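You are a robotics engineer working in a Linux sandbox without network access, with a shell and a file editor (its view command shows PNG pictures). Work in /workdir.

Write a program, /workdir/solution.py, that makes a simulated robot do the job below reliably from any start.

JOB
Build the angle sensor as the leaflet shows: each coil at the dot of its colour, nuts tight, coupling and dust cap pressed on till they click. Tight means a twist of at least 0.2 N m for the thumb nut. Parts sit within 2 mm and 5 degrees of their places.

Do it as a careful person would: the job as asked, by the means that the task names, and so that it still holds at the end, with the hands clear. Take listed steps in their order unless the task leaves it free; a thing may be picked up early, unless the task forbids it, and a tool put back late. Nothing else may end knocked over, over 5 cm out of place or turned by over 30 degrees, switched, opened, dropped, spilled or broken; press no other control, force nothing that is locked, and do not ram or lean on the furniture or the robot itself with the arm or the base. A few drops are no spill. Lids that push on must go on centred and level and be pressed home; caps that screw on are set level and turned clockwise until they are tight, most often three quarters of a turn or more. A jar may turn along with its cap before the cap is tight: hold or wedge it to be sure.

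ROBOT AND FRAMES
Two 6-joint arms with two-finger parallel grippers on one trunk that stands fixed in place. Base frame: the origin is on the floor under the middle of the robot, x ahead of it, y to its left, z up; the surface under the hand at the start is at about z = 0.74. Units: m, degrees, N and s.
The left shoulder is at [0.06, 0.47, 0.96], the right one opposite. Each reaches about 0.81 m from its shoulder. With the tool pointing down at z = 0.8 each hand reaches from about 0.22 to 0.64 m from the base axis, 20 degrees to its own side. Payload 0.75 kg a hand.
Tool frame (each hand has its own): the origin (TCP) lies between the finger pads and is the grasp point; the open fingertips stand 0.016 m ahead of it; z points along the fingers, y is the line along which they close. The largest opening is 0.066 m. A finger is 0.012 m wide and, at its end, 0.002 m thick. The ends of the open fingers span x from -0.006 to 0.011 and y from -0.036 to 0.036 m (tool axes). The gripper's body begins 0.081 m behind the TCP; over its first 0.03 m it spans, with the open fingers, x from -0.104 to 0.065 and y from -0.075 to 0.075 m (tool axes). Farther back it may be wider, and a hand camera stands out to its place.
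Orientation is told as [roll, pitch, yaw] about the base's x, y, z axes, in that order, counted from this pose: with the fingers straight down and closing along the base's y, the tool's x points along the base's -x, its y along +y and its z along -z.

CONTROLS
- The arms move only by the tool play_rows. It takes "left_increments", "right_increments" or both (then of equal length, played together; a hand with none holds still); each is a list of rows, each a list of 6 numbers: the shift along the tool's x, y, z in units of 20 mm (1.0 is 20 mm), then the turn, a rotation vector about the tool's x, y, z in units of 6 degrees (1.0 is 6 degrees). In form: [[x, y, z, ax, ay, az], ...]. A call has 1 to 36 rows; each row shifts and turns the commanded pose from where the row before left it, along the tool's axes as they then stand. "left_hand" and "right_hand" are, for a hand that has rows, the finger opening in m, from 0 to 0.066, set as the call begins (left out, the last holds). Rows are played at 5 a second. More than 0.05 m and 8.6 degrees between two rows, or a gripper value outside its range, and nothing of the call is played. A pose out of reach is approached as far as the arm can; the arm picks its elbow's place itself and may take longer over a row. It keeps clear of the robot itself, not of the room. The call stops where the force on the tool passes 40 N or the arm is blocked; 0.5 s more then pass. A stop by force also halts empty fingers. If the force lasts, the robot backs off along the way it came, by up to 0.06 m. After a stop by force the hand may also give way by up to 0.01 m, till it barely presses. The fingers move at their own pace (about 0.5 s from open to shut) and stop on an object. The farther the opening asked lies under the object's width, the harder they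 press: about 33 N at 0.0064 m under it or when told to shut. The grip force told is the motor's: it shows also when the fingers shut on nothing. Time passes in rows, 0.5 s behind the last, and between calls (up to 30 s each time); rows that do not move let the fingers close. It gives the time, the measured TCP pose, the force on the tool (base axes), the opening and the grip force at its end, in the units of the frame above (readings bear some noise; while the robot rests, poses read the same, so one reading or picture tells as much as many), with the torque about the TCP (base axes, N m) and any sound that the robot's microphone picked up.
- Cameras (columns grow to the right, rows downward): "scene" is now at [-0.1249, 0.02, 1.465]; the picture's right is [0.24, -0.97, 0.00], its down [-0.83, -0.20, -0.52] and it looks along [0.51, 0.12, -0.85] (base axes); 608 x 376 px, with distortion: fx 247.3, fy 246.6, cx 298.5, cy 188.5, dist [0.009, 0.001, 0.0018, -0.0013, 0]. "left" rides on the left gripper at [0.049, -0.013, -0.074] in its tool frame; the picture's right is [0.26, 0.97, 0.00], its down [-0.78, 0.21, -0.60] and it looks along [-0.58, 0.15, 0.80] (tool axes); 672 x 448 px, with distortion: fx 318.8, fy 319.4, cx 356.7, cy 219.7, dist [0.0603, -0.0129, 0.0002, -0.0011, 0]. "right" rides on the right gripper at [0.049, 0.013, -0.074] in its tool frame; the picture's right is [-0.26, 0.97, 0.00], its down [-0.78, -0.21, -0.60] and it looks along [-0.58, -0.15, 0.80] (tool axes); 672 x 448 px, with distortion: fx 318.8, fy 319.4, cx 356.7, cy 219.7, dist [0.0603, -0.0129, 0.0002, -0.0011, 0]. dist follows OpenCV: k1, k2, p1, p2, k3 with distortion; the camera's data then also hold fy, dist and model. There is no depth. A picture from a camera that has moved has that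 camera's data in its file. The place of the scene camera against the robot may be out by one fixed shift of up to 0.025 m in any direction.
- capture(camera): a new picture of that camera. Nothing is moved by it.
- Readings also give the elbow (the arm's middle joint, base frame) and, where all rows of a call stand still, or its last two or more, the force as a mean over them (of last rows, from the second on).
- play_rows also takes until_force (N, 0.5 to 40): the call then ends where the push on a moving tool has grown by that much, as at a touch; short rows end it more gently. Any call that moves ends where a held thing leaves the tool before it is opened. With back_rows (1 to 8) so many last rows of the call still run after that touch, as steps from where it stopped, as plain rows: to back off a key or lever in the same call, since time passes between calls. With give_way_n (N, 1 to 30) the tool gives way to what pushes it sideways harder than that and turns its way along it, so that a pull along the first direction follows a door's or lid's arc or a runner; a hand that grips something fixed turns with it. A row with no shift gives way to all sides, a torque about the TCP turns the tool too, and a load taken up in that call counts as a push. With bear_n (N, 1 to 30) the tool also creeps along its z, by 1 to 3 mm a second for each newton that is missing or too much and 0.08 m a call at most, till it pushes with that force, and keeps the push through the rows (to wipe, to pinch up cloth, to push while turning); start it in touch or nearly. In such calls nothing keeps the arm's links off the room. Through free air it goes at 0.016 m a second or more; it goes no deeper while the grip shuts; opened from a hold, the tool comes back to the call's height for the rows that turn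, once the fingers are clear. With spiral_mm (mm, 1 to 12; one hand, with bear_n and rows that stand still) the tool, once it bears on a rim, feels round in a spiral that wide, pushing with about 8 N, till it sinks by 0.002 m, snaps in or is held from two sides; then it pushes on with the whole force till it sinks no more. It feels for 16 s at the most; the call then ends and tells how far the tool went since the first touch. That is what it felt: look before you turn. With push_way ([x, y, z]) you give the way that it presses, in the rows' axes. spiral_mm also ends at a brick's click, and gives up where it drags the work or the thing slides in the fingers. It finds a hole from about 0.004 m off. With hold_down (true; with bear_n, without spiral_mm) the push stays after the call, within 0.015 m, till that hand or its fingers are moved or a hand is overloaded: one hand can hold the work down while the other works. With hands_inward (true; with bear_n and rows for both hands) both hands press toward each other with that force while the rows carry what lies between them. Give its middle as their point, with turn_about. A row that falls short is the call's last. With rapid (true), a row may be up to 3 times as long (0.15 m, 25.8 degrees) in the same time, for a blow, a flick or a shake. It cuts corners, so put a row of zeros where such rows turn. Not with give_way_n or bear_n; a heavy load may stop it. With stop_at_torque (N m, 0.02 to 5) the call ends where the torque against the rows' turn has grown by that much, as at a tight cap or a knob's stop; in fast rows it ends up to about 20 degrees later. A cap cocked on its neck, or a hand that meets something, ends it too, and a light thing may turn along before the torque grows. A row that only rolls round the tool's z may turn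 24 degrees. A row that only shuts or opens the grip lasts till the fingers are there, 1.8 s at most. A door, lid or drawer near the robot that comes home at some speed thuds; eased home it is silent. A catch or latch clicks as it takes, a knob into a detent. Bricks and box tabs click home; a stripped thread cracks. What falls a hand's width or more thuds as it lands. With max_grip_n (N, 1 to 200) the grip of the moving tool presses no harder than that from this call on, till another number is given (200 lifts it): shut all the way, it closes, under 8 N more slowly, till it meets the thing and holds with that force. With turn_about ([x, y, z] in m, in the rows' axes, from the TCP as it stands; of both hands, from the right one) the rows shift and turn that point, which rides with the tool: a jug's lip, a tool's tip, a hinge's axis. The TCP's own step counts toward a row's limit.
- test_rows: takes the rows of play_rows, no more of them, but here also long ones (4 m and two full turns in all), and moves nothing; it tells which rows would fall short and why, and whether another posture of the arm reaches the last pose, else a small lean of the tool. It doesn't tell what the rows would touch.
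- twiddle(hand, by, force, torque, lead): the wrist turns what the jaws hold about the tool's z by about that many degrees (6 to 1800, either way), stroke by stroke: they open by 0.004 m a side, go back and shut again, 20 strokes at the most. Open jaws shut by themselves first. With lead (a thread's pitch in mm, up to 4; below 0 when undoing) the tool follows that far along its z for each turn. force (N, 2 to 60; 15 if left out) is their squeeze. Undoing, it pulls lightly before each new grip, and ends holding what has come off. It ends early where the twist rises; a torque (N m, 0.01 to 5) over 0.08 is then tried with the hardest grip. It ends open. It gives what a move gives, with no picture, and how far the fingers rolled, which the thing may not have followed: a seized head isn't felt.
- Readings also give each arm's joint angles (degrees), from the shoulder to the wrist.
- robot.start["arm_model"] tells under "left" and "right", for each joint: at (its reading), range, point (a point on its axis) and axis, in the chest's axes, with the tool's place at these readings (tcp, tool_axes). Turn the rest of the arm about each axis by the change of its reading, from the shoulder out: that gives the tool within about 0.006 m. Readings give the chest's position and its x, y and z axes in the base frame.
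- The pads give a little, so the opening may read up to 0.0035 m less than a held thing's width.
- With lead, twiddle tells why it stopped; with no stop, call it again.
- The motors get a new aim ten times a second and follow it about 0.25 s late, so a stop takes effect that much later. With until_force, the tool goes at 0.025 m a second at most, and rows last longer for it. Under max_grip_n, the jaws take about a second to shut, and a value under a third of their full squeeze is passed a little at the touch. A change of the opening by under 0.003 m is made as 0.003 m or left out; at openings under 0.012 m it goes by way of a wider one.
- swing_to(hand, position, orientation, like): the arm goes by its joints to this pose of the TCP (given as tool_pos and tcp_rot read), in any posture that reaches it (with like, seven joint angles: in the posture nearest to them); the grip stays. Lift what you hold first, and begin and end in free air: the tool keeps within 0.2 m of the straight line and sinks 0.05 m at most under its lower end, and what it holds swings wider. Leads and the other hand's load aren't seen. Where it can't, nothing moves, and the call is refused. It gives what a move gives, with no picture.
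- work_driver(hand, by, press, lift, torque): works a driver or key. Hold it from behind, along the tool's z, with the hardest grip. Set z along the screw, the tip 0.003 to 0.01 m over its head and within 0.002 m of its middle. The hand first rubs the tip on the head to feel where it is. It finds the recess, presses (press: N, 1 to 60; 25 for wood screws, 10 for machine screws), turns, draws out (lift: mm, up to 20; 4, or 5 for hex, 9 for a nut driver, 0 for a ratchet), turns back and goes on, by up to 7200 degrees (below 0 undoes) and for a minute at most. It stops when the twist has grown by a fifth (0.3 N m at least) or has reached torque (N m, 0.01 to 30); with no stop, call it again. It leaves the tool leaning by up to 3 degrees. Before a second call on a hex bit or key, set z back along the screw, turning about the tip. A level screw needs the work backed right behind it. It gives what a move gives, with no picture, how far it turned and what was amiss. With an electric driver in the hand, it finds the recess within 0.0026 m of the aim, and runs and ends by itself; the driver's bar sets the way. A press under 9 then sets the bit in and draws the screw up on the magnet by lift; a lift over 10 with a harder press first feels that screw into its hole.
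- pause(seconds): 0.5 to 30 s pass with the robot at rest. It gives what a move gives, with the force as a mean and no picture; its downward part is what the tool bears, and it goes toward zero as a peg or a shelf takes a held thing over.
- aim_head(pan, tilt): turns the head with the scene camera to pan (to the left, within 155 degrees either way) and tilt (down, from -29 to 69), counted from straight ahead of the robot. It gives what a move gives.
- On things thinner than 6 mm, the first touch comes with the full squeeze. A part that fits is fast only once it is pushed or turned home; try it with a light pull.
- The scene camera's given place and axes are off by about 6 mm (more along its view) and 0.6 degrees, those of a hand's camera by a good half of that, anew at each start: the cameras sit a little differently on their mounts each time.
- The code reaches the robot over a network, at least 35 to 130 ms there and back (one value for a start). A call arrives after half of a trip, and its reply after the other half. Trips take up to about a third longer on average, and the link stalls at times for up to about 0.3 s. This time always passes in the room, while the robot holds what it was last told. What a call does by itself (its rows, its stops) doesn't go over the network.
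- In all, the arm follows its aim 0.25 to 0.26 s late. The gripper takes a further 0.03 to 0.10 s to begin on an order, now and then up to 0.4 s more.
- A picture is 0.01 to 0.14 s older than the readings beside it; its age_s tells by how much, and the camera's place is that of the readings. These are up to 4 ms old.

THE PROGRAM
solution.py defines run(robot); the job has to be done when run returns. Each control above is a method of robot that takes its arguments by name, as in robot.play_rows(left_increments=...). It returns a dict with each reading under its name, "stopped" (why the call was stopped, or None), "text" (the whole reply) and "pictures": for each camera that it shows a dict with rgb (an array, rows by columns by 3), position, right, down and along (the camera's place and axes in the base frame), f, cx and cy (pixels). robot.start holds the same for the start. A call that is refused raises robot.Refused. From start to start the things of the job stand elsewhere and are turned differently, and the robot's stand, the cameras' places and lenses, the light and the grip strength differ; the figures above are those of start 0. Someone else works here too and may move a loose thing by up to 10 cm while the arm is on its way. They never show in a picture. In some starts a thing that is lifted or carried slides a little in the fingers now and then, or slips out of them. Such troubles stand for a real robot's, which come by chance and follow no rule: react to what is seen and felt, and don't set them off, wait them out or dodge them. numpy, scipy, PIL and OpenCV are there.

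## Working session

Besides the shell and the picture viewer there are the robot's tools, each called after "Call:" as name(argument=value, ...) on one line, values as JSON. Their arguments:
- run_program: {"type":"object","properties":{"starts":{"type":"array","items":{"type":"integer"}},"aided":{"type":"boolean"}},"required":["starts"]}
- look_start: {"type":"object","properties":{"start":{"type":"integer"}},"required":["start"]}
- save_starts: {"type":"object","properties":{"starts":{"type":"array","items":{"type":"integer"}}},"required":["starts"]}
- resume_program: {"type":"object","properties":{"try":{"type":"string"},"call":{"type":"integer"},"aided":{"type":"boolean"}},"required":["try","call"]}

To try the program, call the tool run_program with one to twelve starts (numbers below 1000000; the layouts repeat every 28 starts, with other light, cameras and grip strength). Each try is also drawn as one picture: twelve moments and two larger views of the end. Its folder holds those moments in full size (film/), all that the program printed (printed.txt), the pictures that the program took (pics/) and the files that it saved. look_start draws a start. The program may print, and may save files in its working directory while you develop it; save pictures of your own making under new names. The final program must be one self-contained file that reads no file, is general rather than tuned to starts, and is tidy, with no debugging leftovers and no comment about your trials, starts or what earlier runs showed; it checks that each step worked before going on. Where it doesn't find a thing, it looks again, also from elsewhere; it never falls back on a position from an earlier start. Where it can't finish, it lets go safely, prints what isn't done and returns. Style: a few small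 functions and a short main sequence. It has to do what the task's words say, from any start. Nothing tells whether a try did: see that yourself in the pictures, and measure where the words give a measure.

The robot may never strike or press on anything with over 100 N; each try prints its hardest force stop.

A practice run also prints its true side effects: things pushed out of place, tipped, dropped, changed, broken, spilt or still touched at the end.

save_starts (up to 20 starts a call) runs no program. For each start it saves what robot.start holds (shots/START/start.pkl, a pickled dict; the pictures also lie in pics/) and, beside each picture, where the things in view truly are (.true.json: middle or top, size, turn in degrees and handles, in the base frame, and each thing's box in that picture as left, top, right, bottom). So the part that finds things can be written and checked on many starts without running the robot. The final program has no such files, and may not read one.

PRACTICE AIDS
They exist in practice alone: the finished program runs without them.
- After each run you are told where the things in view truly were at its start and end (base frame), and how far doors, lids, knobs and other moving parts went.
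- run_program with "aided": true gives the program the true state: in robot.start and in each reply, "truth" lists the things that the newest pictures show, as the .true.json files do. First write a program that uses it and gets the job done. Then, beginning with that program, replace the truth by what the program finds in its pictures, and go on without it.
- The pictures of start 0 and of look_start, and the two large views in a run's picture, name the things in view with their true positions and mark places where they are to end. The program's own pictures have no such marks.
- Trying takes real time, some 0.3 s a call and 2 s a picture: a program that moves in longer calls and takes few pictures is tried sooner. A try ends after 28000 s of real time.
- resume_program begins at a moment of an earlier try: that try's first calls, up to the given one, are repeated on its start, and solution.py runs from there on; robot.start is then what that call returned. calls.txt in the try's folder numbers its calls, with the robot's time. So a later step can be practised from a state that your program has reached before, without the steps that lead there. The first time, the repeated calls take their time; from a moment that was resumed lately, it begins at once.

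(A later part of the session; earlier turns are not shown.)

```bash
cd /workdir && cat src/e_bench.py src/g_plan.py
```

```text
# ---------------------------------------------------------------- the bench: where things are and what is in the way

class Chart:
    """A grid over the table, rows along x and columns along y."""

    def __init__(self, pitch, x=(0.0, 0.96), y=(-0.72, 0.72)):
        self.pitch, self.corner = pitch, np.array([x[0], y[0]])
        self.xy = np.stack(np.meshgrid(np.arange(*x, pitch), np.arange(*y, pitch), indexing="ij"), -1)

    def points(self, z):
        return np.dstack([self.xy, np.full(self.xy.shape[:2], z)])

    def cells(self, points):
        index = np.clip(np.rint((points[..., :2] - self.corner) / self.pitch), 0, np.array(self.xy.shape[:2]) - 1).astype(int)
        return index[..., 0], index[..., 1]


CHART = Chart(3 * MM)
PLATFORM_EDGE, PLATFORM_TOP = 0.185, 0.836


def disc(diameter):
    """A round kernel for masks on the chart."""
    size = int(diameter / CHART.pitch / 2) * 2 + 1
    return cv2.getStructuringElement(cv2.MORPH_ELLIPSE, (size, size))


def opened(mask, diameter):
    return cv2.morphologyEx(mask.astype(np.uint8), cv2.MORPH_OPEN, disc(diameter)) > 0


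def grown(mask, by):
    return cv2.dilate(mask.astype(np.uint8), disc(2 * by)) > 0


def on_fixture(bench, points, margin=0.0):
    return (abs(carry(inv(bench.base), points)[..., :2]) < np.array(FIXTURE) * MM + margin).all(-1)


def footprint(part, margin):
    """The cells of the chart that a part covers."""
    near = np.linalg.norm(CHART.xy - part.middle[:2], axis=-1) < part.shape.size + margin
    if part.kind.long:
        near[near] = part.shape.gap(carry(inv(part.pose), CHART.points(part.middle[2])[near])) < margin
        near |= np.linalg.norm(CHART.xy - carry(part.pose, part.kind.paint[0][0].mean(0))[:2], axis=-1) < part.kind.patch + margin
    return near


def skyline(bench, covered, least_size):
    """Heights to keep above where something large covers the mat behind the work, as the leaning leaflet does."""
    solid = opened(covered & (CHART.xy[..., 0] > bench.base[0, 3]) & ~on_fixture(bench, CHART.points(TABLE), 0.015), 0.03)
    _, labels = cv2.connectedComponents(solid.astype(np.uint8))
    tall = grown(np.isin(labels, labels[opened(solid, least_size)]), 0.012)
    return TABLE + tall * np.minimum(0.05 + 1.6 * np.cumsum(tall, 0) * CHART.pitch, 0.28)


class Bench:
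    def __init__(self, robot):
        self.robot = robot
        self.arms = [Arm(robot, name) for name in SIDES]
        self.base, self.sensor, self.sightings, self.dots = None, BASE, [], np.zeros((len(DOTS), BLUE + 1))
        self.parts, self.fitted, self.doubted, self.grip, self.shaft = [], [], [], None, None
        self.relief = np.full(CHART.xy.shape[:2], PLATFORM_TOP)
        self.top = self.bare = self.mat = self.dark = None
        self.chance = np.random.default_rng(0)

    def things(self, but=()):
        """Shapes and poses of the sensor as far as it is built, of its shaft while that leans, and of the loose parts."""
        return [(self.sensor, self.base)] + [(p.shape, p.pose) for p in [self.shaft] + self.parts if p and p not in but]

    def headroom(self, place):
        """How far to lift a part from this pose before it can be carried off."""
        top = BASE_TOP + (0.08 if SHAFT in self.fitted else 0.058)
        return top + 0.012 - place[2, 3] if on_fixture(self, place[:3, 3]) else 0.05

    def gap(self, points, but=(), within=0.05):
        """How far sets of points (last but one axis) keep from everything on the bench, up to within."""
        flat = points.reshape(-1, 3)
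        gaps = np.minimum(flat[:, 2] - self.relief[CHART.cells(flat)], within)
        low = np.flatnonzero(flat[:, 2] < BASE_TOP + 0.09 + within)
        some = flat[low]
        least, most = some.min(0, initial=9) - within, some.max(0, initial=-9) + within
        for shape, place in self.things(but):
            middle = carry(place, shape.middle)
            if ((middle + shape.size > least) & (middle - shape.size < most)).all():
                near = low[np.einsum("ij,ij->i", some - middle, some - middle) < (shape.size + within) ** 2]
                gaps[near] = np.minimum(gaps[near], shape.gap(carry(inv(place), flat[near])))
        return gaps.reshape(points.shape[:-1]).min(-1)

    def clearance(self, tools, cloud, but=(), within=0.05):
        """The gap of a cloud of points that rides with the tool, for each of a stack of tool poses."""
        tools = np.asarray(tools)
        points = cloud @ np.swapaxes(tools[:, :3, :3], 1, 2) + tools[:, None, :3, 3]
        return np.concatenate([self.gap(points[k:k + 40], but, within) for k in range(0, len(points), 40)])

    def travel(self, arm, tool, **options):
        """Takes the tool to a pose in free air, arching over what lies between."""
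        start, end = arm.goal, joints_for(arm.side, tool)
        cloud = gripper_points(arm.side, options.get("opening", arm.width))[::2]
        if self.grip and self.grip.arm is arm:
            cloud = np.vstack([cloud, self.grip.on_tool(self.grip.part.shape.points[::3])])
        best = None
        for arch in np.array([0, 4, 8, 14, 22, 32]) * DEG:
            def at(t):
                return tool_pose(arm.side, start + t * (end - start) - [0, arch * np.sin(np.pi * t), 0, 0, 0, 0])
            probes = [at(t) for t in np.linspace(0, 1, 25)]
            gaps = self.clearance(probes, cloud)
            merit = min((gaps - min(gaps[0], gaps[-1], 0.03)).min(), -0.003) - 0.001 * arch
            if best is None or merit > best[0]:
                steps = abs(np.array([step_between(a, b) for a, b in zip(probes, probes[1:])]))
                count = max(np.linalg.norm(steps[:, :3], axis=1).sum() / 0.032, np.linalg.norm(steps[:, 3:], axis=1).sum() / (6 * DEG))
                t = np.linspace(0, 1, int(count) + 2)[1:]
                best = merit, [at(k) for k in t - 0.04 * np.sin(2 * np.pi * t)]
            if merit > -0.004:
                break
        arm.glide(best[1], **options)

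    def park(self, arm):
        if np.linalg.norm(arm.tool[:3, 3] - parked(arm)[:3, 3]) > 0.03:
            self.travel(arm, parked(arm))

    def make_way(self, arm):
        for other in self.arms:
            if other is not arm:
                self.park(other)


def parked(arm):
    return pose([0.28, -0.46 * arm.side, 1.02], DOWN)


def tool_axes(heading, tilt, roll=0.0):
    """Tool axes with the fingers leaning from straight down toward a heading."""
    angles = np.stack(np.broadcast_arrays(heading, -np.asarray(tilt), roll), -1)
    return Rotation.from_euler("ZYZ", angles.reshape(-1, 3)).as_matrix() @ DOWN


def stack(places, axes):
    out = np.tile(np.eye(4), (len(axes), 1, 1))
    out[:, :3, :3], out[:, :3, 3] = axes, places
    return out


def heading_to(arm, point):
    way = np.asarray(point)[..., :2] - shoulder(arm.side)[:2]
    return np.arctan2(way[..., 1], way[..., 0])


def viewpoints(bench, arm, target, distances, rolls=(0,), margin=0.03):
    """Safe tool poses from which the hand camera has the target in the clear part of its picture."""
    grid = np.meshgrid(np.arange(-75, 76, 25) * DEG, np.arange(-20, 51, 10) * DEG, np.array(rolls) * DEG, distances)
    swerve, tilt, roll, distance = (g.ravel() for g in grid)
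    axes = tool_axes(heading_to(arm, target) + swerve, tilt, roll)
    ahead = carry(arm.mount, np.outer(distance, unit(np.array([0, -0.29, 1]))))
    tools = stack(target - (axes @ ahead[..., None])[..., 0], axes)
    tools = tools[arm.room(tools) > 2 * DEG]
    return tools[bench.clearance(tools, gripper_points(arm.side, OPEN)[::3]) > margin] if len(tools) else tools


# ---------------------------------------------------------------- finding the base and calibrating the arms

def find_fixture(view):
    """A rough pose of the base, from the blue plate that shows round it, and how well that fits."""
    pixels = view.pixels(CHART.points(BASE_TOP - 5 * MM))
    red, green, blue = np.moveaxis(view.sample(view.rgb, pixels) + 12.0, -1, 0)
    blueness = np.clip(np.log(blue / np.maximum(red, green)) / 0.1 - 1, -1, 1)
    blueness *= view.shows(pixels)
    offsets = np.stack(np.mgrid[-50:51, -50:51], -1) * CHART.pitch / MM
    best = (-np.inf,)
    for yaw in np.arange(-90, 90, 4) * DEG:
        beyond = (abs(offsets @ rot_z(yaw)[:2, :2]) - FIXTURE).max(-1)
        blue_part = (beyond < 0) & (np.linalg.norm(offsets, axis=-1) > 70)
        rest = (beyond < 18) & ~blue_part
        match = cv2.filter2D(blueness.astype(np.float32), -1, (blue_part / blue_part.sum() - rest / rest.sum()) / 2)
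        cell = np.unravel_index(match.argmax(), match.shape)
        best = max(best, (match[cell], yaw, cell))
    return pose(np.r_[CHART.xy[best[2]], BASE_TOP], rot_z(best[1])), best[0]


def sight_base(bench, arm):
    """Looks at the base with a camera whose pose is still uncertain and notes what it sees."""
    view = arm.look()
    rough, _ = find_fixture(view)
    guesses = [rough @ pose(axes=rot_z(a * DEG)) for a in (0, -4, 4, 180, 176, 184)]
    if any(s[0] is arm for s in bench.sightings):
        guesses = [bench.base] + guesses
    best = None
    for guess in guesses:
        fit = search_shape(view, BASE, guess, spread_of(12, 4, lever=guess[:3, 3] - view.camera[:3, 3]), reach=22, count=2,
                           reaches=(8, 6, 4, 3, 3, 2, 2, 1.5))
        if best is None or fit.score > best.score:
            best = fit
        if best.score > 0.55 and bench.sightings:
            break
    log("base", view, arm, fit=best)
    if best.score > 0.36 and best.count > 250:
        noise = np.linalg.inv(best.information) + spread_of(0.2, 0.05)
        bench.sightings.append((arm, view.read_joints, inv(view.camera) @ best.pose, np.linalg.cholesky(np.linalg.inv(noise)).T))
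        if len(bench.sightings) == 1:
            bench.base = best.pose
        colours = view.colours(carry(best.pose, np.c_[DOTS, np.zeros(len(DOTS))] * MM))
        bench.dots += colours[:, None] == np.arange(BLUE + 1)
        calibrate(bench)


def calibrate(bench):
    """Finds the base's pose, the joints' offsets and the cameras' mounts that explain all sightings."""
    sigma = np.tile(np.r_[np.array([1, 1, 1, 2.5, 2.5, 3]) * DEG, [2.2 * MM] * 3, [0.35 * DEG] * 3], 2)
    first = pose(np.r_[bench.base[:2, 3], BASE_TOP], rot_z(yaw_of(bench.base)))

    def adopt(x):
        bench.base = nudged(first, np.array([x[0], x[1], 0, 0, 0, x[2]]) * 0.01)
        for arm, values in zip(bench.arms, (x[3:] * sigma).reshape(2, 12)):
            arm.goal = arm.goal + values[:6] - arm.offsets
            arm.offsets, arm.mount = values[:6], nudged(arm.nominal_mount, values[6:])

    def misfit(x):
        adopt(x)
        return np.concatenate([x[3:]] + [
            weight @ step_between(bench.base, tool_pose(arm.side, joints + arm.offsets) @ arm.mount @ seen)
            for arm, joints, seen, weight in bench.sightings])

    now = np.concatenate([np.r_[arm.offsets, step_between(arm.nominal_mount, arm.mount)] for arm in bench.arms])
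    adopt(least_squares(misfit, np.r_[0, 0, 0, now / sigma], loss="soft_l1", f_scale=2, max_nfev=25).x)


def overview(bench):
    """Finds the base roughly with the head camera, and what stands tall behind it."""
    found = []
    for pan, tilt in ((0, 50), (0, 40), (25, 50), (-25, 50)):
        bench.robot.aim_head(pan=pan, tilt=tilt)
        picture = bench.robot.capture(camera="scene")["pictures"]["scene"]
        view = View(picture, camera_pose(picture))
        found.append(find_fixture(view) + (view,))
        log("scene", view, None, found=found[-1][:2])
        if found[-1][1] > 0.45:
            break
    bench.base, _, view = max(found, key=lambda f: f[1])
    bench.relief = np.maximum(PLATFORM_TOP, skyline(bench, view.colours(CHART.points(TABLE)) != MAT, 0.17))
    return view


def calibrate_arm(bench, arm):
    """Sights the base from postures that differ as much as they can."""
    tools = viewpoints(bench, arm, bench.base[:3, 3], (0.22, 0.27, 0.33, 0.39), (-140, -90, -45, 0, 45, 90, 140), 0.045)
    eyes = (tools @ arm.mount)[:, :3, 3] - bench.base[:3, 3]
    quality = unit(eyes)[:, 2] / np.linalg.norm(eyes, axis=1)
    joints = joints_for(arm.side, tools) * [3, 2, 2, 1.5, 1.5, 0.7]
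    chosen = [np.argmax(quality * (1 - 0.3 * abs(joints[:, 5])))]
    while len(chosen) < 9:
        apart = np.linalg.norm(joints[:, None] - joints[chosen], axis=-1).min(1)
        chosen.append(np.argmax(apart * quality ** 2))
    for index in chosen[:1] + sorted(chosen[1:], key=lambda k: joints[k, 5]):
        bench.travel(arm, tools[index])
        sight_base(bench, arm)
    bench.park(arm)


def find_base(bench):
    """Finds the base and calibrates both arms on it; returns the head camera's view, set right by the base."""
    for arm in bench.arms:
        arm.swing(parked(arm))
    view = overview(bench)
    rough = bench.base
    for arm in sorted(bench.arms, key=lambda a: np.linalg.norm(shoulder(a.side) - rough[:3, 3])):
        calibrate_arm(bench, arm)
    view.camera = shifted(view.camera, bench.base[:3, 3] - rough[:3, 3])
    bench.relief = np.maximum(PLATFORM_TOP, skyline(bench, view.colours(CHART.points(TABLE)) != MAT, 0.17))
    return view


# ---------------------------------------------------------------- choosing grasps

TILTS = np.r_[-165:-60:15, -60:60:5, 60:181:15] * DEG
HEADINGS = np.arange(0, 360, 7.5) * DEG
SLACK, LIFT = 4 * MM, 0.05
REGRASP, AWKWARD = 2.5, 12.0
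ANCHORS = [(0.28, 0), (0.38, 0)] + [(x, way * y) for way in (1, -1) for x, y in ((0.33, 0.14), (0.33, 0.33), (0.47, 0.25))]
Move = namedtuple("Move", "part arm hold place")


def backed(tools, distance):
    """The tool drawn back half along its fingers and half upward."""
    out = np.array(tools)
    out[..., :3, 3] += distance * unit(UP - out[..., :3, 2])
    return out


def lifted(tools, height):
    out = np.array(tools)
    out[..., 2, 3] += height
    return out


@functools.cache
def holds(kind):
    """Tool poses in the part's frame, by tilt and heading, and which of them keep the hand off the rest of the part."""
    tilt, heading = (g.ravel() for g in np.meshgrid(TILTS, HEADINGS, indexing="ij"))
    axes = tool_axes(heading, tilt)
    lean = np.clip(tilt / (40 * DEG), -1, 1) * (abs(tilt) < 61 * DEG) * (not kind.long)
    pinch = np.c_[4 + 2 * lean, 0 * lean, 12.8 - 0.5 * abs(lean)] * MM
    tools = stack(kind.grip - (axes @ pinch[..., None])[..., 0], axes).reshape(len(TILTS), -1, 4, 4)
    cloud = gripper_points(1, kind.width + 2 * SLACK)
    return tools, np.array([kind.shape.gap(carry(tool, cloud)).min() > MM for tool in tools[:, 0]])


def gap_cost(gap):
    return np.exp(np.minimum((2 - gap / MM) / 1.5, 6))


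def reach_costs(arm, tools, lift, weight):
    """How awkward tool poses are for the joints, and how far they lean."""
    costs = np.full(tools.shape[:-2], np.inf)
    steep = tools[..., 2, 2] < -0.49
    if steep.any():
        some = tools[steep]
        room = np.min([arm.room(way) for way in (lifted(some, -2 * MM), backed(some, 0.05), lifted(some, lift))], 0)
        lean = 1 + some[:, 2, 2]
        costs[steep] = np.where(room > 0, np.exp(-abs(room) / (2.5 * DEG)) + weight * lean * (1 + 3 * lean), np.inf)
    return costs


def crowding(bench, arm, part, tools, lift):
    """How near the open hand comes to other things in these poses, on its way there and lifted from there."""
    near, wide = (gripper_points(arm.side, opening) for opening in (part.kind.width + 2 * SLACK, OPEN))
    ways = [(tools, near), (backed(tools, 0.02), near[::2]), (backed(tools, 0.05), wide[::3]),
            (lifted(tools, lift / 2), near[::3]), (lifted(tools, lift), near[::5])]
    return gap_cost(np.min([bench.clearance(way, cloud, [part], 0.01) for way, cloud in ways], 0))


def hand_costs(bench, arm, part, tools, lift):
    costs = reach_costs(arm, tools, lift, 2)
    good = np.isfinite(costs)
    if good.any():
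        costs[good] += crowding(bench, arm, part, tools[good], lift)
    return costs


class Station:
    """A pose in which a part is taken up or put down, and what each hold of each arm costs there.
    At first only the table is allowed for. The hand must be able to swing round the part by arc."""

    def __init__(self, bench, part, place, lift=LIFT, weight=2, arc=0.0):
        options, free = holds(part.kind)
        self.part, self.place, self.lift, self.arc, self.tools = part, place, lift, arc, place @ options
        self.reach = np.array([reach_costs(arm, self.tools, lift, weight) for arm in bench.arms])
        self.reach[:, ~free] = np.inf
        good = np.isfinite(self.reach).any(0)
        cloud = gripper_points(1, part.kind.width + 2 * SLACK)
        self.costs, self.checked = self.reach.copy(), [False, False]
        self.costs[:, good] += gap_cost((self.tools[good, 2, :3] @ cloud.T).min(1, initial=1) + self.tools[good, 2, 3] - TABLE)
        self.sum_up()

    def check(self, bench, index):
        good = self.costs[index] < AWKWARD
        if good.any():
            self.costs[index][good] = self.reach[index][good] + crowding(bench, bench.arms[index], self.part, self.tools[good], self.lift)
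        self.checked[index] = True
        self.sum_up()

    def sum_up(self):
        """A round part can be put down with any heading, so that only the tilt of a hold counts for it."""
        costs = maximum_filter1d(np.where(self.costs < AWKWARD, self.costs, 1e3), 1 + int(self.arc / HEADINGS[1]), mode="wrap")
        costs = costs + 0.3 * (TILTS < 0)[:, None]
        self.summary = (costs if self.part.kind.keyed else costs.min(2, keepdims=True)).astype(np.float32)


def stances(part):
    """The poses that the part may be taken to have."""
    over = part.pose @ pose([0, 0, part.kind.height], rot_y(np.pi))
    return [place for place in [part.pose] + [over] * part.kind.flips if place[2, 2] > -0.5 or not part.kind.flips]


def free_spots(bench, part):
    """Places on the bare mat with room for the part and the fingers."""
    free = bench.bare & bench.top
    for other in bench.parts:
        if other is not part:
            free &= ~footprint(other, 0.004)
    room = cv2.distanceTransform(free.astype(np.uint8), cv2.DIST_L2, 5) * CHART.pitch
    spots = []
    for anchor in ANCHORS:
        merit = np.minimum(room, part.shape.size + 0.025) - 0.12 * np.linalg.norm(CHART.xy - anchor, axis=-1)
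        cell = np.unravel_index(np.where(room > part.shape.size + 0.004, merit, -1).argmax(), room.shape)
        if room[cell] > part.shape.size + 0.004 and all(np.linalg.norm(CHART.xy[cell] - spot) > 0.03 for spot in spots):
            spots.append(CHART.xy[cell])
    return spots


def rests(bench, part, lying):
    """Poses in which the part can be set down on the mat: upright, and on its side if asked for."""
    kind, yaws = part.kind, np.arange(0, 360, 30) * DEG
    ways = [pose(axes=rot_z(yaw)) for yaw in (yaws if kind.keyed else yaws[:1])]
    if lying and not kind.keyed:
        ways += [pose(kind.lying * UP, rot_z(yaw) @ rot_y(np.pi / 2)) @ pose(-kind.shape.middle) for yaw in yaws]
    return [shifted(way, np.r_[spot, TABLE]) for spot in free_spots(bench, part) for way in ways]


def easiest_route(bench, goal, starts, between, regrasp):
    """The cost of the easiest way from any start to the goal, and its first move."""
    stations = [goal] + starts + between
    while True:
        costs = np.array([station.summary.ravel() for station in stations])
        links = np.array([(costs + row).min(1) for row in costs]) + regrasp
        links[1:1 + len(starts)] = 1e4
        total, onward = dijkstra(links, indices=0, return_predecessors=True)
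        path = [1 + np.argmin(total[1:1 + len(starts)])]
        if total[path[0]] > 500:
            return np.inf, None
        while path[-1]:
            path.append(onward[path[-1]])
        legs = [(stations[a], stations[b], np.unravel_index((costs[a] + costs[b]).argmin(), goal.summary.shape))
                for a, b in zip(path, path[1:])]
        unchecked = [(station, way[0]) for a, b, way in legs for station in (a, b) if not station.checked[way[0]]]
        if not unchecked:
            break
        unchecked[0][0].check(bench, unchecked[0][1])
    start, end, (arm, tilt, heading) = legs[0]
    if not start.part.kind.keyed:
        heading = start.costs[arm, tilt].argmin()
    note("route", start.part.kind.name, len(legs), bench.arms[arm].name, total[path[0]] - regrasp, TILTS[tilt] / DEG, start.costs[arm, tilt, heading], end.summary[arm, tilt].min())
    return total[path[0]] - regrasp, (start, arm, inv(start.place) @ start.tools[tilt, heading], None if end is goal else end.place)


def plan(bench, parts, goal, regrasp):
    """The next move that brings one of these parts nearer the goal; its place is None if it leads to the goal."""
    starts = [Station(bench, part, place, bench.headroom(part.pose)) for part in parts for place in stances(part)]
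    cost, first = easiest_route(bench, goal, starts, [], regrasp)
    if cost > regrasp + 1:
        lying = any(start.place[2, 2] < 0.7 for start in starts)
        between = [Station(bench, parts[0], place) for place in rests(bench, parts[0], lying)]
        cost, first = easiest_route(bench, goal, starts, between, regrasp)
    if first is None:
        return None
    start, arm, hold, place = first
    start.part.pose = start.place
    return Move(start.part, bench.arms[arm], hold, place)


def turns_about(bench, grip, place, lift):
    """The place turned about the part's axis in even steps, and what it costs to bring the held part to each."""
    yaws = np.arange(0, 360, 360 if grip.part.kind.keyed else 4) * DEG
    places = np.array([place @ pose(axes=rot_z(yaw)) for yaw in yaws])
    return places, hand_costs(bench, grip.arm, grip.part, places @ grip.hold, lift)
```

```bash
cd /workdir && cat src/f_survey.py exp/lib.py exp/full.py exp/res.py exp/e22.py; cat nt.sh
```

```text
# ---------------------------------------------------------------- looking over the table

WORK_AREA = Chart(25 * MM, (0.2, 0.78), (-0.55, 0.62)).points(TABLE + 0.01).reshape(-1, 3)


def well_seen(arm, tools, points):
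    """For each tool pose, which points the hand camera would show steeply and from near enough."""
    seen = []
    for camera in tools @ arm.mount:
        rays = points - camera[:3, 3]
        pixels = arm.lens.pixels(points, camera)
        clear = arm.lens.shows(pixels[:, None] + [(25, 25), (-25, 25), (0, -25)]).all(1)
        seen.append(clear & (np.linalg.norm(rays, axis=1) < 0.42) & (unit(rays)[:, 2] < -0.68))
    return seen


def survey_poses(bench, points, wanted):
    """Arms and tool poses that between them show each point as often as is wanted."""
    options, covers = [], []
    for arm in bench.arms:
        grid = np.meshgrid(np.arange(-30, 91, 10) * DEG, np.arange(0.25, 0.7, 0.06), [0.95, 1.0], np.array([-15, 0, 15]) * DEG,
                           np.array([-30, 0, 30]) * DEG)
        heading, out, z, tilt, swerve = (g.ravel() for g in grid)
        heading, out = heading * arm.side + bench.chance.uniform(-5, 5) * DEG, out + bench.chance.uniform(-0.02, 0.02)
        places = shoulder(arm.side) * [1, 1, 0] + np.c_[out * np.cos(heading), out * np.sin(heading), z]
        tools = stack(places, tool_axes(heading + swerve, tilt))
        tools = tools[(arm.room(tools) > 2 * DEG) & (places[:, 0] > 0.22) & (places[:, 1] * arm.side < 0.1)]
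        tools = tools[bench.clearance(tools, gripper_points(arm.side, OPEN)[::5]) > 0.04]
        options += [(arm, tool) for tool in tools]
        covers += well_seen(arm, tools, points)
    covers, eyes = np.array(covers, float), np.array([(tool @ arm.mount)[:3, 3] for arm, tool in options])
    wanted, chosen = np.array(wanted, float), []
    while (covers @ wanted).max() > min(4, len(points) / 2):
        best = np.argmax(covers @ wanted)
        chosen.append(options[best])
        wanted = np.maximum(wanted - covers[best], 0)
        covers[np.linalg.norm(eyes - eyes[best], axis=1) < 0.05] = 0
    return sorted(chosen, key=lambda o: (o[0].side, heading_to(o[0], o[1][:3, 3]) * o[0].side))


def survey(bench, points, wanted):
    """Pictures from the hand cameras that show the points."""
    views = []
    for arm, tool in survey_poses(bench, points, wanted):
        bench.make_way(arm)
        bench.travel(arm, tool, opening=OPEN)
        views.append(arm.look())
        log("survey", views[-1], arm)
    return views


def work_top(bench, head_view):
    """The cells of the chart that belong to this table and do not lie under what stands at its back."""
    mat = head_view.colours(CHART.points(TABLE)) == MAT
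    _, labels = cv2.connectedComponents(opened(mat, 0.015).astype(np.uint8))
    near = labels[on_fixture(bench, CHART.points(TABLE), 0.1) & (labels > 0)]
    outline = cv2.convexHull(cv2.findNonZero((labels == np.bincount(near).argmax()).astype(np.uint8)))
    top = cv2.fillConvexPoly(np.zeros(mat.shape, np.uint8), outline, 1)
    top |= np.roll(top, -12, 0) & (CHART.xy[..., 0] < 0.24)
    x, y = np.moveaxis(CHART.xy, -1, 0)
    return (top > 0) & (bench.relief < 0.84) & (x > PLATFORM_EDGE) & (x < 0.8) & (abs(y) < 0.62)


# ---------------------------------------------------------------- finding the parts

SURE, LIKELY = 0.7, 0.33


def colour_shares(views, z):
    """For each colour class, the share of the pictures that show a cell of the chart in it at this height."""
    points = CHART.points(z)
    votes = np.zeros((BLUE + 1,) + points.shape[:2], np.float32)
    for view in views:
        rays = points - view.camera[:3, 3]
        near = np.nonzero(np.einsum("ijk,ijk->ij", rays, rays) < 2.4 * rays[..., 2] ** 2)
        colours = view.colours(points[near])
        votes[(colours,) + near] += (colours >= 0) * unit(rays[near])[:, 2] ** 2
    return votes / np.maximum(votes.sum(0), 1e-6)


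def patches(shares, kind, allowed):
    """Places where a patch of the kind's colour and size stands out from what is round it, the clearest first."""
    span = int((kind.patch + 0.01) / CHART.pitch) + 1
    radius = np.hypot(*np.mgrid[-span:span + 1, -span:span + 1]) * CHART.pitch
    inner, outer = radius < kind.patch, (radius > kind.patch + 0.003) & (radius < kind.patch + 0.01)
    contrast = cv2.filter2D(shares[kind.paint[0][1]].sum(0), -1, inner / inner.sum() - 0.85 * outer / outer.sum())
    peaks = (contrast == cv2.dilate(contrast, disc(2 * kind.patch + 0.006))) & (contrast > 0.22) & allowed
    return CHART.xy[peaks][np.argsort(-contrast[peaks])]


def paint_match(views, kind, places, others=()):
    """For each of a stack of poses, how well the pictures' colours agree with the kind's."""
    shares = []
    for points, colours in kind.paint:
        world = points @ np.swapaxes(places[:, :3, :3], 1, 2) + places[:, None, :3, 3]
        seen = np.array([view.colours(world) for view in views])
        shares.append((np.isin(seen, colours).sum((0, 2)) + 0.5) / ((seen >= 0).sum((0, 2)) + 1))
    return np.mean(shares, 0)


def resting_poses(views, kind, xy, floor):
    """The ways in which a part may rest on a surface at this height with its patch at xy, where its colours fit."""
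    if kind.keyed:
        flat = np.array([pose(np.r_[xy, floor + 0.006], rot_z(a)) for a in np.arange(0, 360, 5) * DEG])
        match = paint_match(views, kind, flat)
        best = flat[np.argmax(match + np.roll(match, 1) + np.roll(match, -1))]
        return [best @ pose([0, 0, z], rot_z(a * DEG)) for a in (0, -6, 6) for z in (0.003, -0.005)]
    patch = np.array([0, 0, kind.paint[0][0][0, 2]])
    ways = [(0, 0, patch[2] + 0.002)] + [(180, 0, kind.height - patch[2])] * (not kind.long and not kind.flips)
    ways += [(90, heading, kind.lying) for heading in range(0, 180 if kind.flips else 360, 20)]
    ways += [(19, heading, patch[2] + 0.003) for heading in range(0, 360, 72) if kind.height < 0.03]
    poses = np.array([pose(np.r_[xy, floor + z], rot_z(heading * DEG) @ rot_y(tilt * DEG)) @ pose(-patch) for tilt, heading, z in ways])
    match = paint_match(views, kind, poses)
    return poses[match > match.max() - 0.3]


def best_views(views, point, radius, count=3):
    """The pictures that show most of what lies round the point, from near and from above."""
    rim = point + np.array([polar(radius, a) + (0,) for a in range(0, 360, 45)] + [(0, 0, 0.02)])
    rays = np.array([view.camera[:3, 3] for view in views]) - point
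    shown = np.array([view.shows(view.pixels(rim)).mean() for view in views])
    merit = shown ** 3 * rays[:, 2] / (rays ** 2).sum(1)
    return [views[k] for k in np.argsort(-merit)[:count] if merit[k] > 0.35 * merit.max() and shown[k] > 0.5]


def agreement(views, kind, place, others):
    """How well a part in this pose explains the pictures' edges and colours."""
    edges = np.mean([fit_shape([view], kind.shape, place, spread_of(0.7, 0.5), others, (2, 1.5)).score for view in views])
    return edges * min(1.0, paint_match(views, kind, place[None])[0] / 0.6) / kind.clarity


def recognise(views, kind, xy, floor, others):
    """The pose in which a part of this kind explains the pictures best near xy, and how well it does."""
    views = best_views(views, np.r_[xy, floor + 0.01], kind.patch + 0.004)
    best, first = (0.0, None), 0.0
    for guess in resting_poses(views, kind, xy, floor) if views else ():
        spread = spread_of([5, 5, 4 if len(views) > 1 else 2], [7, 7, 10], lever=guess[:3, 3] - carry(guess, kind.shape.middle))
        start = search_shape(views[0], kind.shape, guess, spread, others, 8, 1, (9, 7, 5, 4, 3, 2) if kind.keyed else (4, 3, 2))
        first = max(first, start.score)
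        if start.score < max(0.7 * first, 0.2):
            continue
        place = fit_shape(views, kind.shape, guess, spread, others, (4, 3, 2, 2), start.pose).pose
        score = agreement(views, kind, place, others) * (1 if kind.long or place[2, 2] > 0.8 else 0.8)
        if score > best[0] and -0.005 < kind.shape.lowest(place) - floor < 0.016:
            best = score, place
        if best[0] > 0.78:
            break
    return best


def overlaps(part, bench):
    """Whether a part would take up the same room as the sensor or another part."""
    def inside(one, shape, place):
        return shape.gap(carry(inv(place) @ one.pose, one.kind.paint[0][0])).min() < 1.5 * MM
    return any(inside(part, *thing) for thing in bench.things()) or any(inside(p, part.shape, part.pose) for p in bench.parts)


def missing(bench):
    """How many parts of each kind are neither fitted nor known to lie somewhere."""
    known = bench.fitted + [part.kind for part in bench.parts]
    return {kind: kind.count - known.count(kind) for kind in KINDS if kind.count > known.count(kind)}


def find_parts(bench, views, allowed, floor):
    """Adds the missing parts that the pictures show on a surface at this height to the bench."""
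    low, high, found = colour_shares(views, floor + 0.012), colour_shares(views, floor + 0.023), []
    for kind, count in missing(bench).items():
        for xy in patches(high if kind is SHAFT else low, kind, allowed)[:count + 14]:
            sure = [part for score, part in found if score > SURE]
            if sum(part.kind is kind for part in sure) >= count:
                break
            others = bench.things() + [(part.shape, part.pose) for part in sure]
            if all(shape.gap(carry(inv(place), [np.r_[xy, floor + 0.01]]))[0] > 0 for shape, place in others):
                score, place = recognise(views, kind, xy, floor, others)
                doubted = any(other is kind and np.linalg.norm(xy - spot[:2]) < 0.02 for other, spot in bench.doubted)
                if score > (SURE if doubted else LIKELY):
                    found.append((score, Part(kind, place)))
    for score, part in sorted(found, key=lambda f: -f[0]):
        if part.kind in missing(bench) and not overlaps(part, bench):
            bench.parts.append(part)
            note_part(part, score)


def chart_table(bench, views):
    """Heights of the mat, of the dark holders on it and of what stands behind them; and where the mat is bare."""
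    shares = colour_shares(views, TABLE + 0.002)
    seen = shares.sum(0) > 0.5
    bench.mat, bench.dark = np.where(seen, shares[MAT] > 0.25, bench.mat), np.where(seen, shares[DARK] > 0.4, bench.dark)
    under = np.any([footprint(part, 0.005 if part.kind.keyed else 0.002) for part in bench.parts] + [seen & False], 0)
    holders = opened(~bench.mat & bench.dark & ~under, 0.007)
    bench.relief = np.maximum(skyline(bench, ~bench.mat & ~grown(holders | under, 0.004), 0.06), TABLE + 0.008 * holders)
    bench.relief[on_fixture(bench, CHART.points(TABLE), 0.002)] = BASE_TOP - 0.008
    bench.relief[CHART.xy[..., 0] < PLATFORM_EDGE] = PLATFORM_TOP
    keyed = np.any([footprint(part, 0.008) for part in bench.parts if part.kind.keyed] + [seen & False], 0)
    bench.bare = (bench.relief == TABLE) & (bench.mat | under & ~grown(holders, 0.01)) & ~keyed


def floors(bench):
    """The surfaces on which a part may lie: their cells and heights."""
    points = CHART.points(TABLE)
    fixture, deck = on_fixture(bench, points), np.linalg.norm(CHART.xy - bench.base[:2, 3], axis=-1) < 0.069
    deck_height = 0.052 if PLATE in bench.fitted else 0.04 if BOARD in bench.fitted else 0.0
    return [(bench.top & ~fixture, TABLE), (fixture & ~deck, BASE_TOP - 0.008), (deck, BASE_TOP + deck_height)]


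def search(bench, around=None, radius=0.13):
    """Looks for the missing parts, round a point or all over the table; more often where the mat is covered."""
    cells = CHART.cells(WORK_AREA)
    keep = bench.top[cells]
    if around is not None:
        keep &= np.linalg.norm(WORK_AREA[:, :2] - around[:2], axis=1) < radius
    views = survey(bench, WORK_AREA[keep], (1 + (around is not None) + grown(~bench.mat, 0.015)[cells])[keep].clip(1, 2))
    for part in list(bench.parts):
        showing = best_views(views, part.middle, part.kind.patch + 0.004)
        if showing and paint_match(showing, part.kind, part.pose[None])[0] < 0.3:
            bench.parts.remove(part)
    for allowed, floor in floors(bench)[:3 if bench.fitted or bench.doubted else 2]:
        if missing(bench):
            find_parts(bench, views, allowed, floor)
    chart_table(bench, views)


def first_search(bench, head_view):
    bench.top = work_top(bench, head_view)
    bench.mat = head_view.colours(CHART.points(TABLE)) == MAT
    bench.dark = np.zeros_like(bench.mat)
    search(bench)


import pickle, time, sys
DEBUG=[];CALLS=[];LINES=[];STATE=dict(robot=None,t0=time.process_time())
def log(tag,view,arm,**k):
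    if not any(d.get('id')==id(view) and d['n']==STATE['robot'].n for d in DEBUG[-3:]):
        k['pic']=dict(rgb=cv2.imencode('.jpg',view.rgb,[cv2.IMWRITE_JPEG_QUALITY,98,cv2.IMWRITE_JPEG_SAMPLING_FACTOR,cv2.IMWRITE_JPEG_SAMPLING_FACTOR_444])[1],f=view.matrix[0,0],fy=view.matrix[1,1],cx=view.matrix[0,2],cy=view.matrix[1,2],dist=view.dist)
        k['free']=cv2.imencode('.png',view.free)[1]
    if k.get('fit') is not None: k['fit']=tuple(k['fit'])
    b=STATE['robot'].bench
    DEBUG.append(dict(k,tag=tag,id=id(view),n=STATE['robot'].n,camera=view.camera,read=getattr(view,'read_joints',None),h=arm and arm.name,w=arm and arm.width,fitted=len(b.fitted)))
def dump(bench,name='log.pkl'):
    pickle.dump(dict(calls=CALLS,log=DEBUG,base=bench.base,arms={a.name:dict(offsets=a.offsets,mount=a.mount,nominal=a.nominal_mount) for a in bench.arms}),open(name,'wb'))
def note(*a):
    r=STATE['robot']
    line=' '.join(str(np.round(x,1).tolist() if isinstance(x,np.ndarray) else round(float(x),2) if isinstance(x,float) else x) for x in a).replace(', ',',')
    open('notes.txt','a').write('%d %s\n'%(r.n if r else 0,line))
UNITS=np.array([MM,MM,MM,DEG,DEG,DEG])
def note_fit(tag,fit,a,b): note(tag,float(fit.score),fit.count,step_between(a,b)/UNITS)
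def note_part(part,score): note('found',part.kind.name,float(score),part.middle/MM,int(np.arccos(np.clip(part.pose[2,2],-1,1))/DEG))
def note_peck(f,count,got,gate): note(' peck',count,np.r_[got[:2]@f.sight[:2],got[:2]@np.cross(UP,f.sight)[:2]]/MM,round(got[2]/DEG,1),'dz',round((f.height()-gate)/MM,1))
def last_truth():
    t=[c['reply'].get('truth') for c in CALLS[-2:] if c['reply'].get('truth')]
    return t[-1] if t else []
TNAME={'circuit board':'round circuit board','bearing':'ball bearing','coupling':'shaft coupling'}
def true_of(bench,part,base):
    T=last_truth();h=[t for t in T if 'housing' in t['name']];name='coil' if 'coil' in part.kind.name else TNAME.get(part.kind.name,part.kind.name)
    if h: STATE['housing']=np.array(h[0]['centre'])-[0,0,.025]
    if 'housing' not in STATE: return None
    mine=part.middle-base[:3,3];c=[(np.array(t['centre'])-STATE['housing']-mine,t) for t in T if t['name']==name]
    return min(c,key=lambda c:np.linalg.norm(c[0])) if c else None
def note_truth(bench,grip,base):
    c=true_of(bench,grip.part,base)
    if c: note('  true-mine',c[0]/MM,'tilt',c[1].get('tilt'),round(float(np.arccos(min(1,abs(grip.part.pose[2,2])))/DEG),1))
def note_seated(bench,part,seated,free,home):
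    c=true_of(bench,Part(part.kind,home),bench.base)
    note('SEATED?',float(seated.score),seated.count,step_between(home,seated.pose)/UNITS,'free',float(free.score),free.count,step_between(home,free.pose)/UNITS,'true',c and c[0]/MM,c and c[1].get('tilt'))
def note_stroke(f,done,stopped):
    r=CALLS[-1]['reply'];note(' stroke',round(done/DEG),f.miss()[0]/MM,'tq',r[f.arm.name+'_wrist_torque'][2],np.array(r[f.arm.name+'_ft_force']),'STOP' if stopped else '')
class Rec:
    def __init__(s,robot,n=0): s.robot,s.start,s.Refused,s.n,s.bench,s.clock=robot,robot.start,robot.Refused,n,None,0;STATE['robot']=s
    def __getattr__(s,name):
        def call(**k):
            r=getattr(s.robot,name)(**k);s.n+=1;s.clock=r.get('clock') or s.clock
            CALLS.append(dict(n=s.n,name=name,args={a:b for a,b in k.items() if 'increments' not in a},reply={a:b for a,b in r.items() if a not in('pictures','text')},
                arms={a.name:dict(command=a.command,goal=a.goal-a.offsets,way=a.way.copy(),rows=len(k[a.name+'_increments'])) for a in (s.bench.arms if s.bench else []) if a.name+'_increments' in k}))
            for t in r.get('truth') or []:
                if 'housing' in t['name']: STATE['housing']=np.array(t['centre'])-[0,0,.025]
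            return r
        return call
def _flat(o,memo):
    if isinstance(o,Rec): return ('@robot',)
    if isinstance(o,Kind): return ('@kind',o.name)
    if isinstance(o,View): return None
    if isinstance(o,dict): return {k:_flat(v,memo) for k,v in o.items() if k!='pictures'}
    if isinstance(o,tuple) and hasattr(o,'_fields'): return ('@nt',type(o).__name__,[_flat(v,memo) for v in o])
    if isinstance(o,(list,tuple)): return type(o)(_flat(v,memo) for v in o)
    if type(o).__name__ in globals() and type(o) is globals()[type(o).__name__] and hasattr(o,'__dict__') and type(o).__module__==Part.__module__:
        if id(o) in memo: return ('@ref',id(o))
        memo[id(o)]=1;return ('@obj',type(o).__name__,id(o),_flat(o.__dict__,memo))
    return o
def _unflat(o,memo,robot):
    if isinstance(o,tuple) and o and isinstance(o[0],str) and o[0][:1]=='@':
        if o[0]=='@robot': return robot
        if o[0]=='@kind': return {k.name:k for k in KINDS}[o[1]]
        if o[0]=='@nt': return globals()[o[1]](*[_unflat(v,memo,robot) for v in o[2]])
        if o[0]=='@ref': return memo[o[1]]
        c=globals()[o[1]];x=memo[o[2]]=c.__new__(c);x.__dict__.update(_unflat(o[3],memo,robot));return x
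    if isinstance(o,dict): return {k:_unflat(v,memo,robot) for k,v in o.items()}
    if isinstance(o,(list,tuple)): return type(o)(_unflat(v,memo,robot) for v in o)
    return o
import gzip
def checkpoint(bench):
    r=bench.robot;pickle.dump(_flat(bench,{}),gzip.open(f'ck{r.n}.pkl','wb',1))
def restore(robot,run,n):
    r=Rec(robot,n);b=r.bench=_unflat(pickle.load(gzip.open(f'/workdir/runs/{run}/ck{n}.pkl','rb')),{},r)
    for a in b.arms: a.lens=View(pickle.load(open('/workdir/shots/0/start.pkl','rb'))['pictures'][a.name],a.mount);w=a.width;a.width=OPEN;a.mask_fingers(a.lens);a.width=w
    for p in b.parts+[b.shaft]:
        if p: p.shape=p.kind.shape
    return b
def recorded(robot):
    r=Rec(robot);r.bench=Bench(r);return r.bench
_print=print
def print(*a):
    note('!!',*a);STATE['said']=STATE.get('said',0)+1
    if STATE['said']<7: _print(STATE['robot'].n,len(STATE['robot'].bench.fitted),*a)
def build(bench,upto=99):
    try:
        for k,seat in enumerate(seats(bench)[:upto]):
            if k<len(bench.fitted): continue
            checkpoint(bench);note('=====',k,seat.kind.name,'t',round(bench.robot.clock),'cpu',round(time.process_time()-STATE['t0']))
            if not install(bench,seat): _print('FAILED',k,seat.kind.name);break
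        checkpoint(bench)
        for a in bench.arms: bench.park(a)
    finally: dump(bench);_print('fitted',len(bench.fitted),'cpu',round(time.process_time()-STATE['t0']))
def run(robot):
    bench=recorded(robot)
    try: first_search(bench,find_base(bench))
    finally: dump(bench)
    build(bench)
def run(robot):
    run_,n,upto=open('/workdir/exp/res.txt').read().split()
    bench=restore(robot,run_,int(n));build(bench,int(upto))
def tn(name):
    T=[t for t in last_truth() if name in t['name'] and t['centre'][2]>.79]
    return (T[0]['centre'],T[0]['yaw'],T[0]['tilt']) if T else None
def run(robot):
    bench=restore(robot,'036_start22',522);seat=seats(bench)[14]
    def goal(part):
        place = lifted(bench.base @ seat.pose, seat.short)
        return Station(bench, part, place, bench.headroom(place), 5, 60 * DEG * (seat.kind is NUT))
    try:
        grip=fetch(bench,NUT,goal)
        fitting, arm = Fitting(bench, grip, seat), grip.arm
        first, arc = longest_arc(fitting.costs);fitting.choose_turn(first);fitting.come_over()
        total=done=start_thread(fitting,arc)
        here=arm.tool;h=fitting.height()
        for z in (2,4,6,8,10,12,8,4,0):
            arm.follow([lifted(here,z*MM)]);note('up',z,(fitting.height()-h)/MM,np.array(CALLS[-1]['reply'][arm.name+'_ft_force']),tn('nut'),tn('end plate'))
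        n=0
        while n<4:
            height = max(seat.gate - PITCH * total / (2 * np.pi), 0)-2*MM
            arm.relax();arm.grip(NUT.width + 2 * SLACK)
            arm.glide([turned(fitting, a, height) for a in np.linspace(done, -2 * DEG, int(done / (7.5 * DEG)) + 2)] + [turned(fitting, 0, height)])
            arm.settle(turned(fitting, 0, height), fitting.holes, 1 * MM, 1 * MM, 2)
            arm.grip(0)
            if total<5.2*2*np.pi: done,_=stroke(fitting,arc,height,0)
            else:
                for a in np.arange(4*DEG,arc,4*DEG):
                    arm.follow([turned(fitting,a,height)]);note('  step',round(a/DEG),arm.twist,tn('nut')[1],fitting.miss()[0]/MM,arm.width/MM)
                done=a;n+=arm.twist>0.2
            total+=done
        for thr in (.1,.15,.2,.25):
            arm.relax();arm.grip(NUT.width + 2 * SLACK)
            arm.glide([turned(fitting, a, height+.01) for a in np.linspace(done, -2 * DEG, int(done / (7.5 * DEG)) + 2)])
            arm.settle(turned(fitting, 0, height), fitting.holes, 1 * MM, 1 * MM, 3)
            arm.grip(0);done,_=stroke(fitting,arc,height,0,stop_at_torque=thr);note(thr,tn('nut'))
    finally: dump(bench)
#!/bin/bash
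# nt.sh run from to
awk -v a=${2:-0} -v b=${3:-99999} '$1>=a && $1<=b' /workdir/runs/$1/notes.txt | cut -c1-${W:-170}
```

View /workdir/start0/pics/000_scene.png

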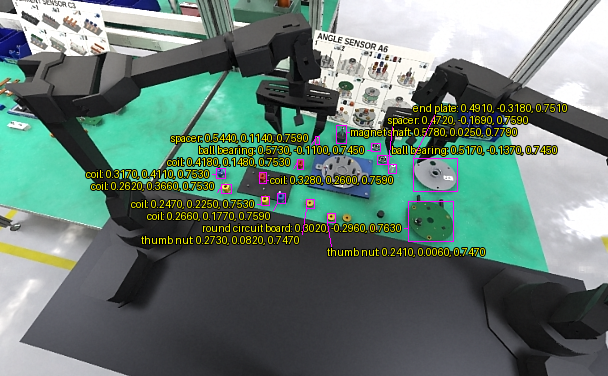

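```bash
cd /workdir && ls runs | tail -20; ls runs/036_start0; ./nt.sh 036_start0 0 200 | head -120
```

```text
035_start45
035_start47
035_start51
035_start54
035_start55
036_start0
036_start22
036_start6
037_start0
037_start22
037_start6
038_start0
038_start6
039_start0
040_start0
041_start0
042_start6
043_start0
044_start0
045_start22
calls.txt
ck121.pkl
ck144.pkl
ck165.pkl
ck197.pkl
ck223.pkl
ck281.pkl
ck303.pkl
ck324.pkl
ck350.pkl
ck374.pkl
ck398.pkl
ck432.pkl
ck467.pkl
ck515.pkl
ck796.pkl
ck88.pkl
film.png
log.pkl
notes.txt
printed.txt
solution.py
88 found spacer 0.95 [610.8,324.8,759.2] 0
88 found spacer 0.94 [469.2,-169.3,759.2] 0
88 found spacer 0.92 [542.8,112.9,758.6] 0
88 found coupling 0.92 [230.5,-123.7,748.6] 0
88 found magnet shaft 0.89 [576.6,23.9,779.3] 0
88 found circuit board 0.88 [299.1,-295.2,763.6] 0
88 found yellow coil 0.84 [261.8,365.9,754.2] 0
88 found yellow coil 0.84 [246.0,225.0,754.4] 0
88 found dust cap 0.84 [286.9,-145.3,747.1] 0
88 found blue coil 0.8 [266.5,176.9,758.9] 3
88 found thumb nut 0.79 [272.3,82.3,746.9] 0
88 found bearing 0.78 [572.5,-111.1,743.9] 1
88 found red coil 0.77 [417.5,147.5,752.8] 0
88 found thumb nut 0.76 [239.1,5.9,747.1] 8
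88 found end plate 0.73 [488.5,-319.0,751.2] 0
88 found blue coil 0.72 [316.9,410.4,753.5] 1
88 found red coil 0.72 [327.1,259.0,760.3] 1
88 found thumb nut 0.7 [246.3,-42.3,747.3] 5
88 found bearing 0.67 [514.8,-138.0,744.9] 2
88 ===== 0 bearing t 142 cpu 28
88 route bearing 1 right 0.58 0.0 0.16 0.41647676
90 loose 0.72 0 [0.0,0.1,0.6,-0.2,2.2,0.1]
96 gripped 30.1 [-0.0,1.4,-0.9]
98 held 0.68 162 [-0.7,0.2,0.3,-1.2,-2.0,-0.1]
101 held 0.69 162 [-0.1,0.1,0.3,0.0,-0.2,-0.0]
101 sensor 0.6 398 [-0.2,0.2,-0.0,0.0,0.1,-0.1]
105 rim 5.61
106  peck 0 [0.6,0.3] -0.0 dz -1.5
113 press 4 [-1.2,-1.6,5.0] 
114 press 8 [-0.5,-0.8,3.3] 
115 press 12 [-0.6,-1.0,0.5] 
116 press 16 [-0.3,-0.9,0.3] 
117 press 20 [-0.3,-0.8,0.2] 
121 sensor 0.66 715 [-0.3,-0.1,-0.0,0.1,-0.0,-0.0]
121 SEATED? 0.71 165 [0.4,0.2,-0.2,0.0,-0.2,0.0] free 0.76 165 [0.2,0.1,-1.5,-0.1,-0.8,0.0] true None None
121 ===== 1 blue coil t 200 cpu 31
121 route blue coil 1 left 0.1 5.0 0.01 0.092256255
124 loose 0.75 0 [-1.6,-0.3,0.0,-0.4,2.7,-0.3]
127 gripped 22.7 [1.1,-0.3,0.2]
129 held 0.69 101 [0.1,-0.1,-0.3,-0.5,-1.7,0.0]
132 held 0.69 103 [-0.2,0.1,0.6,-0.0,-0.2,-0.0]
132 sensor 0.62 482 [-0.0,-0.1,-0.2,0.1,-0.1,0.0]
136  peck 0 [-0.7,0.4] -0.0 dz -7.4
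137 lower [0.1,-0.1,4.0]
138 lower [0.3,-0.3,-0.6]
139 held 0.67 83 [-0.4,0.1,0.1,-0.4,-0.8,0.0]
139 sensor 0.52 494 [-0.0,0.2,0.1,0.2,-0.1,-0.0]
144 sensor 0.68 670 [-0.2,0.2,0.1,0.1,-0.0,-0.1]
144 SEATED? 0.68 113 [0.0,-0.2,-0.1,0.0,0.3,0.0] free 0.73 112 [0.4,-0.8,-0.9,-0.4,0.8,132.2] true None None
144 ===== 2 yellow coil t 242 cpu 33
144 route yellow coil 1 left 0.76 20.0 0.14 0.62349963
146 loose 0.76 0 [-0.1,0.3,-0.6,-0.7,1.6,0.2]
150 gripped 22.4 [-0.2,0.3,-0.7]
152 held 0.69 103 [0.0,-0.4,-0.1,1.1,-0.0,-0.7]
155 held 0.56 103 [0.1,0.1,0.3,-0.0,1.0,0.0]
155 sensor 0.62 472 [-0.0,-0.3,-0.1,0.2,0.0,0.1]
157  peck 0 [0.1,0.9] -0.0 dz -5.4
158 lower [0.1,-0.3,5.7]
159 lower [0.2,-0.0,-0.3]
160 held 0.62 81 [0.1,0.2,0.1,-0.4,0.6,0.3]
160 sensor 0.51 462 [-0.2,0.3,0.2,0.2,0.1,0.0]
165 sensor 0.65 585 [-0.4,0.2,-0.2,0.1,-0.0,0.0]
165 SEATED? 0.73 119 [-0.1,0.1,-0.1,0.2,-0.1,-0.0] free 0.73 119 [0.1,0.2,-0.3,0.4,-0.1,0.0] true None None
165 ===== 3 red coil t 275 cpu 35
165 route red coil 1 left 0.02 0.0 0.0 0.010219962
167 loose 0.05 0 [0.1,-1.8,-0.4,0.9,1.3,-0.0]
173 found red coil 0.74 [485.7,179.2,753.2] 0
173 route red coil 1 left 0.02 0.0 0.01 0.010219962
175 loose 0.75 0 [-0.2,0.5,-0.7,-1.0,0.5,-0.1]
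181 gripped 22.9 [-0.5,-0.9,-0.9]
183 held 0.67 102 [0.1,-0.2,-0.4,-0.0,-1.2,-0.0]
186 held 0.64 104 [-0.2,0.1,1.0,0.2,0.5,-0.0]
186 sensor 0.71 577 [-0.4,0.3,-0.7,0.1,0.0,-0.0]
189  peck 0 [0.3,0.1] 0.0 dz -5.0
190 lower [0.3,-0.8,6.1]
191 lower [0.6,-0.2,-0.3]
192 held 0.56 82 [0.1,0.2,0.1,-0.5,0.3,-0.0]
192 sensor 0.59 573 [0.1,0.3,-0.0,0.2,0.2,-0.1]
197 sensor 0.72 1088 [0.1,0.2,-0.1,0.2,-0.0,-0.1]
197 SEATED? 0.64 107 [-0.1,-0.2,-0.1,0.1,0.2,0.0] free 0.68 110 [-0.5,-0.1,-0.7,0.6,1.6,0.1] true None None
197 ===== 4 red coil t 330 cpu 42
197 route red coil 1 left 0.76 20.0 0.13 0.63116527
199 loose 0.72 0 [0.8,0.5,-1.2,-0.5,-1.9,-0.2]
```

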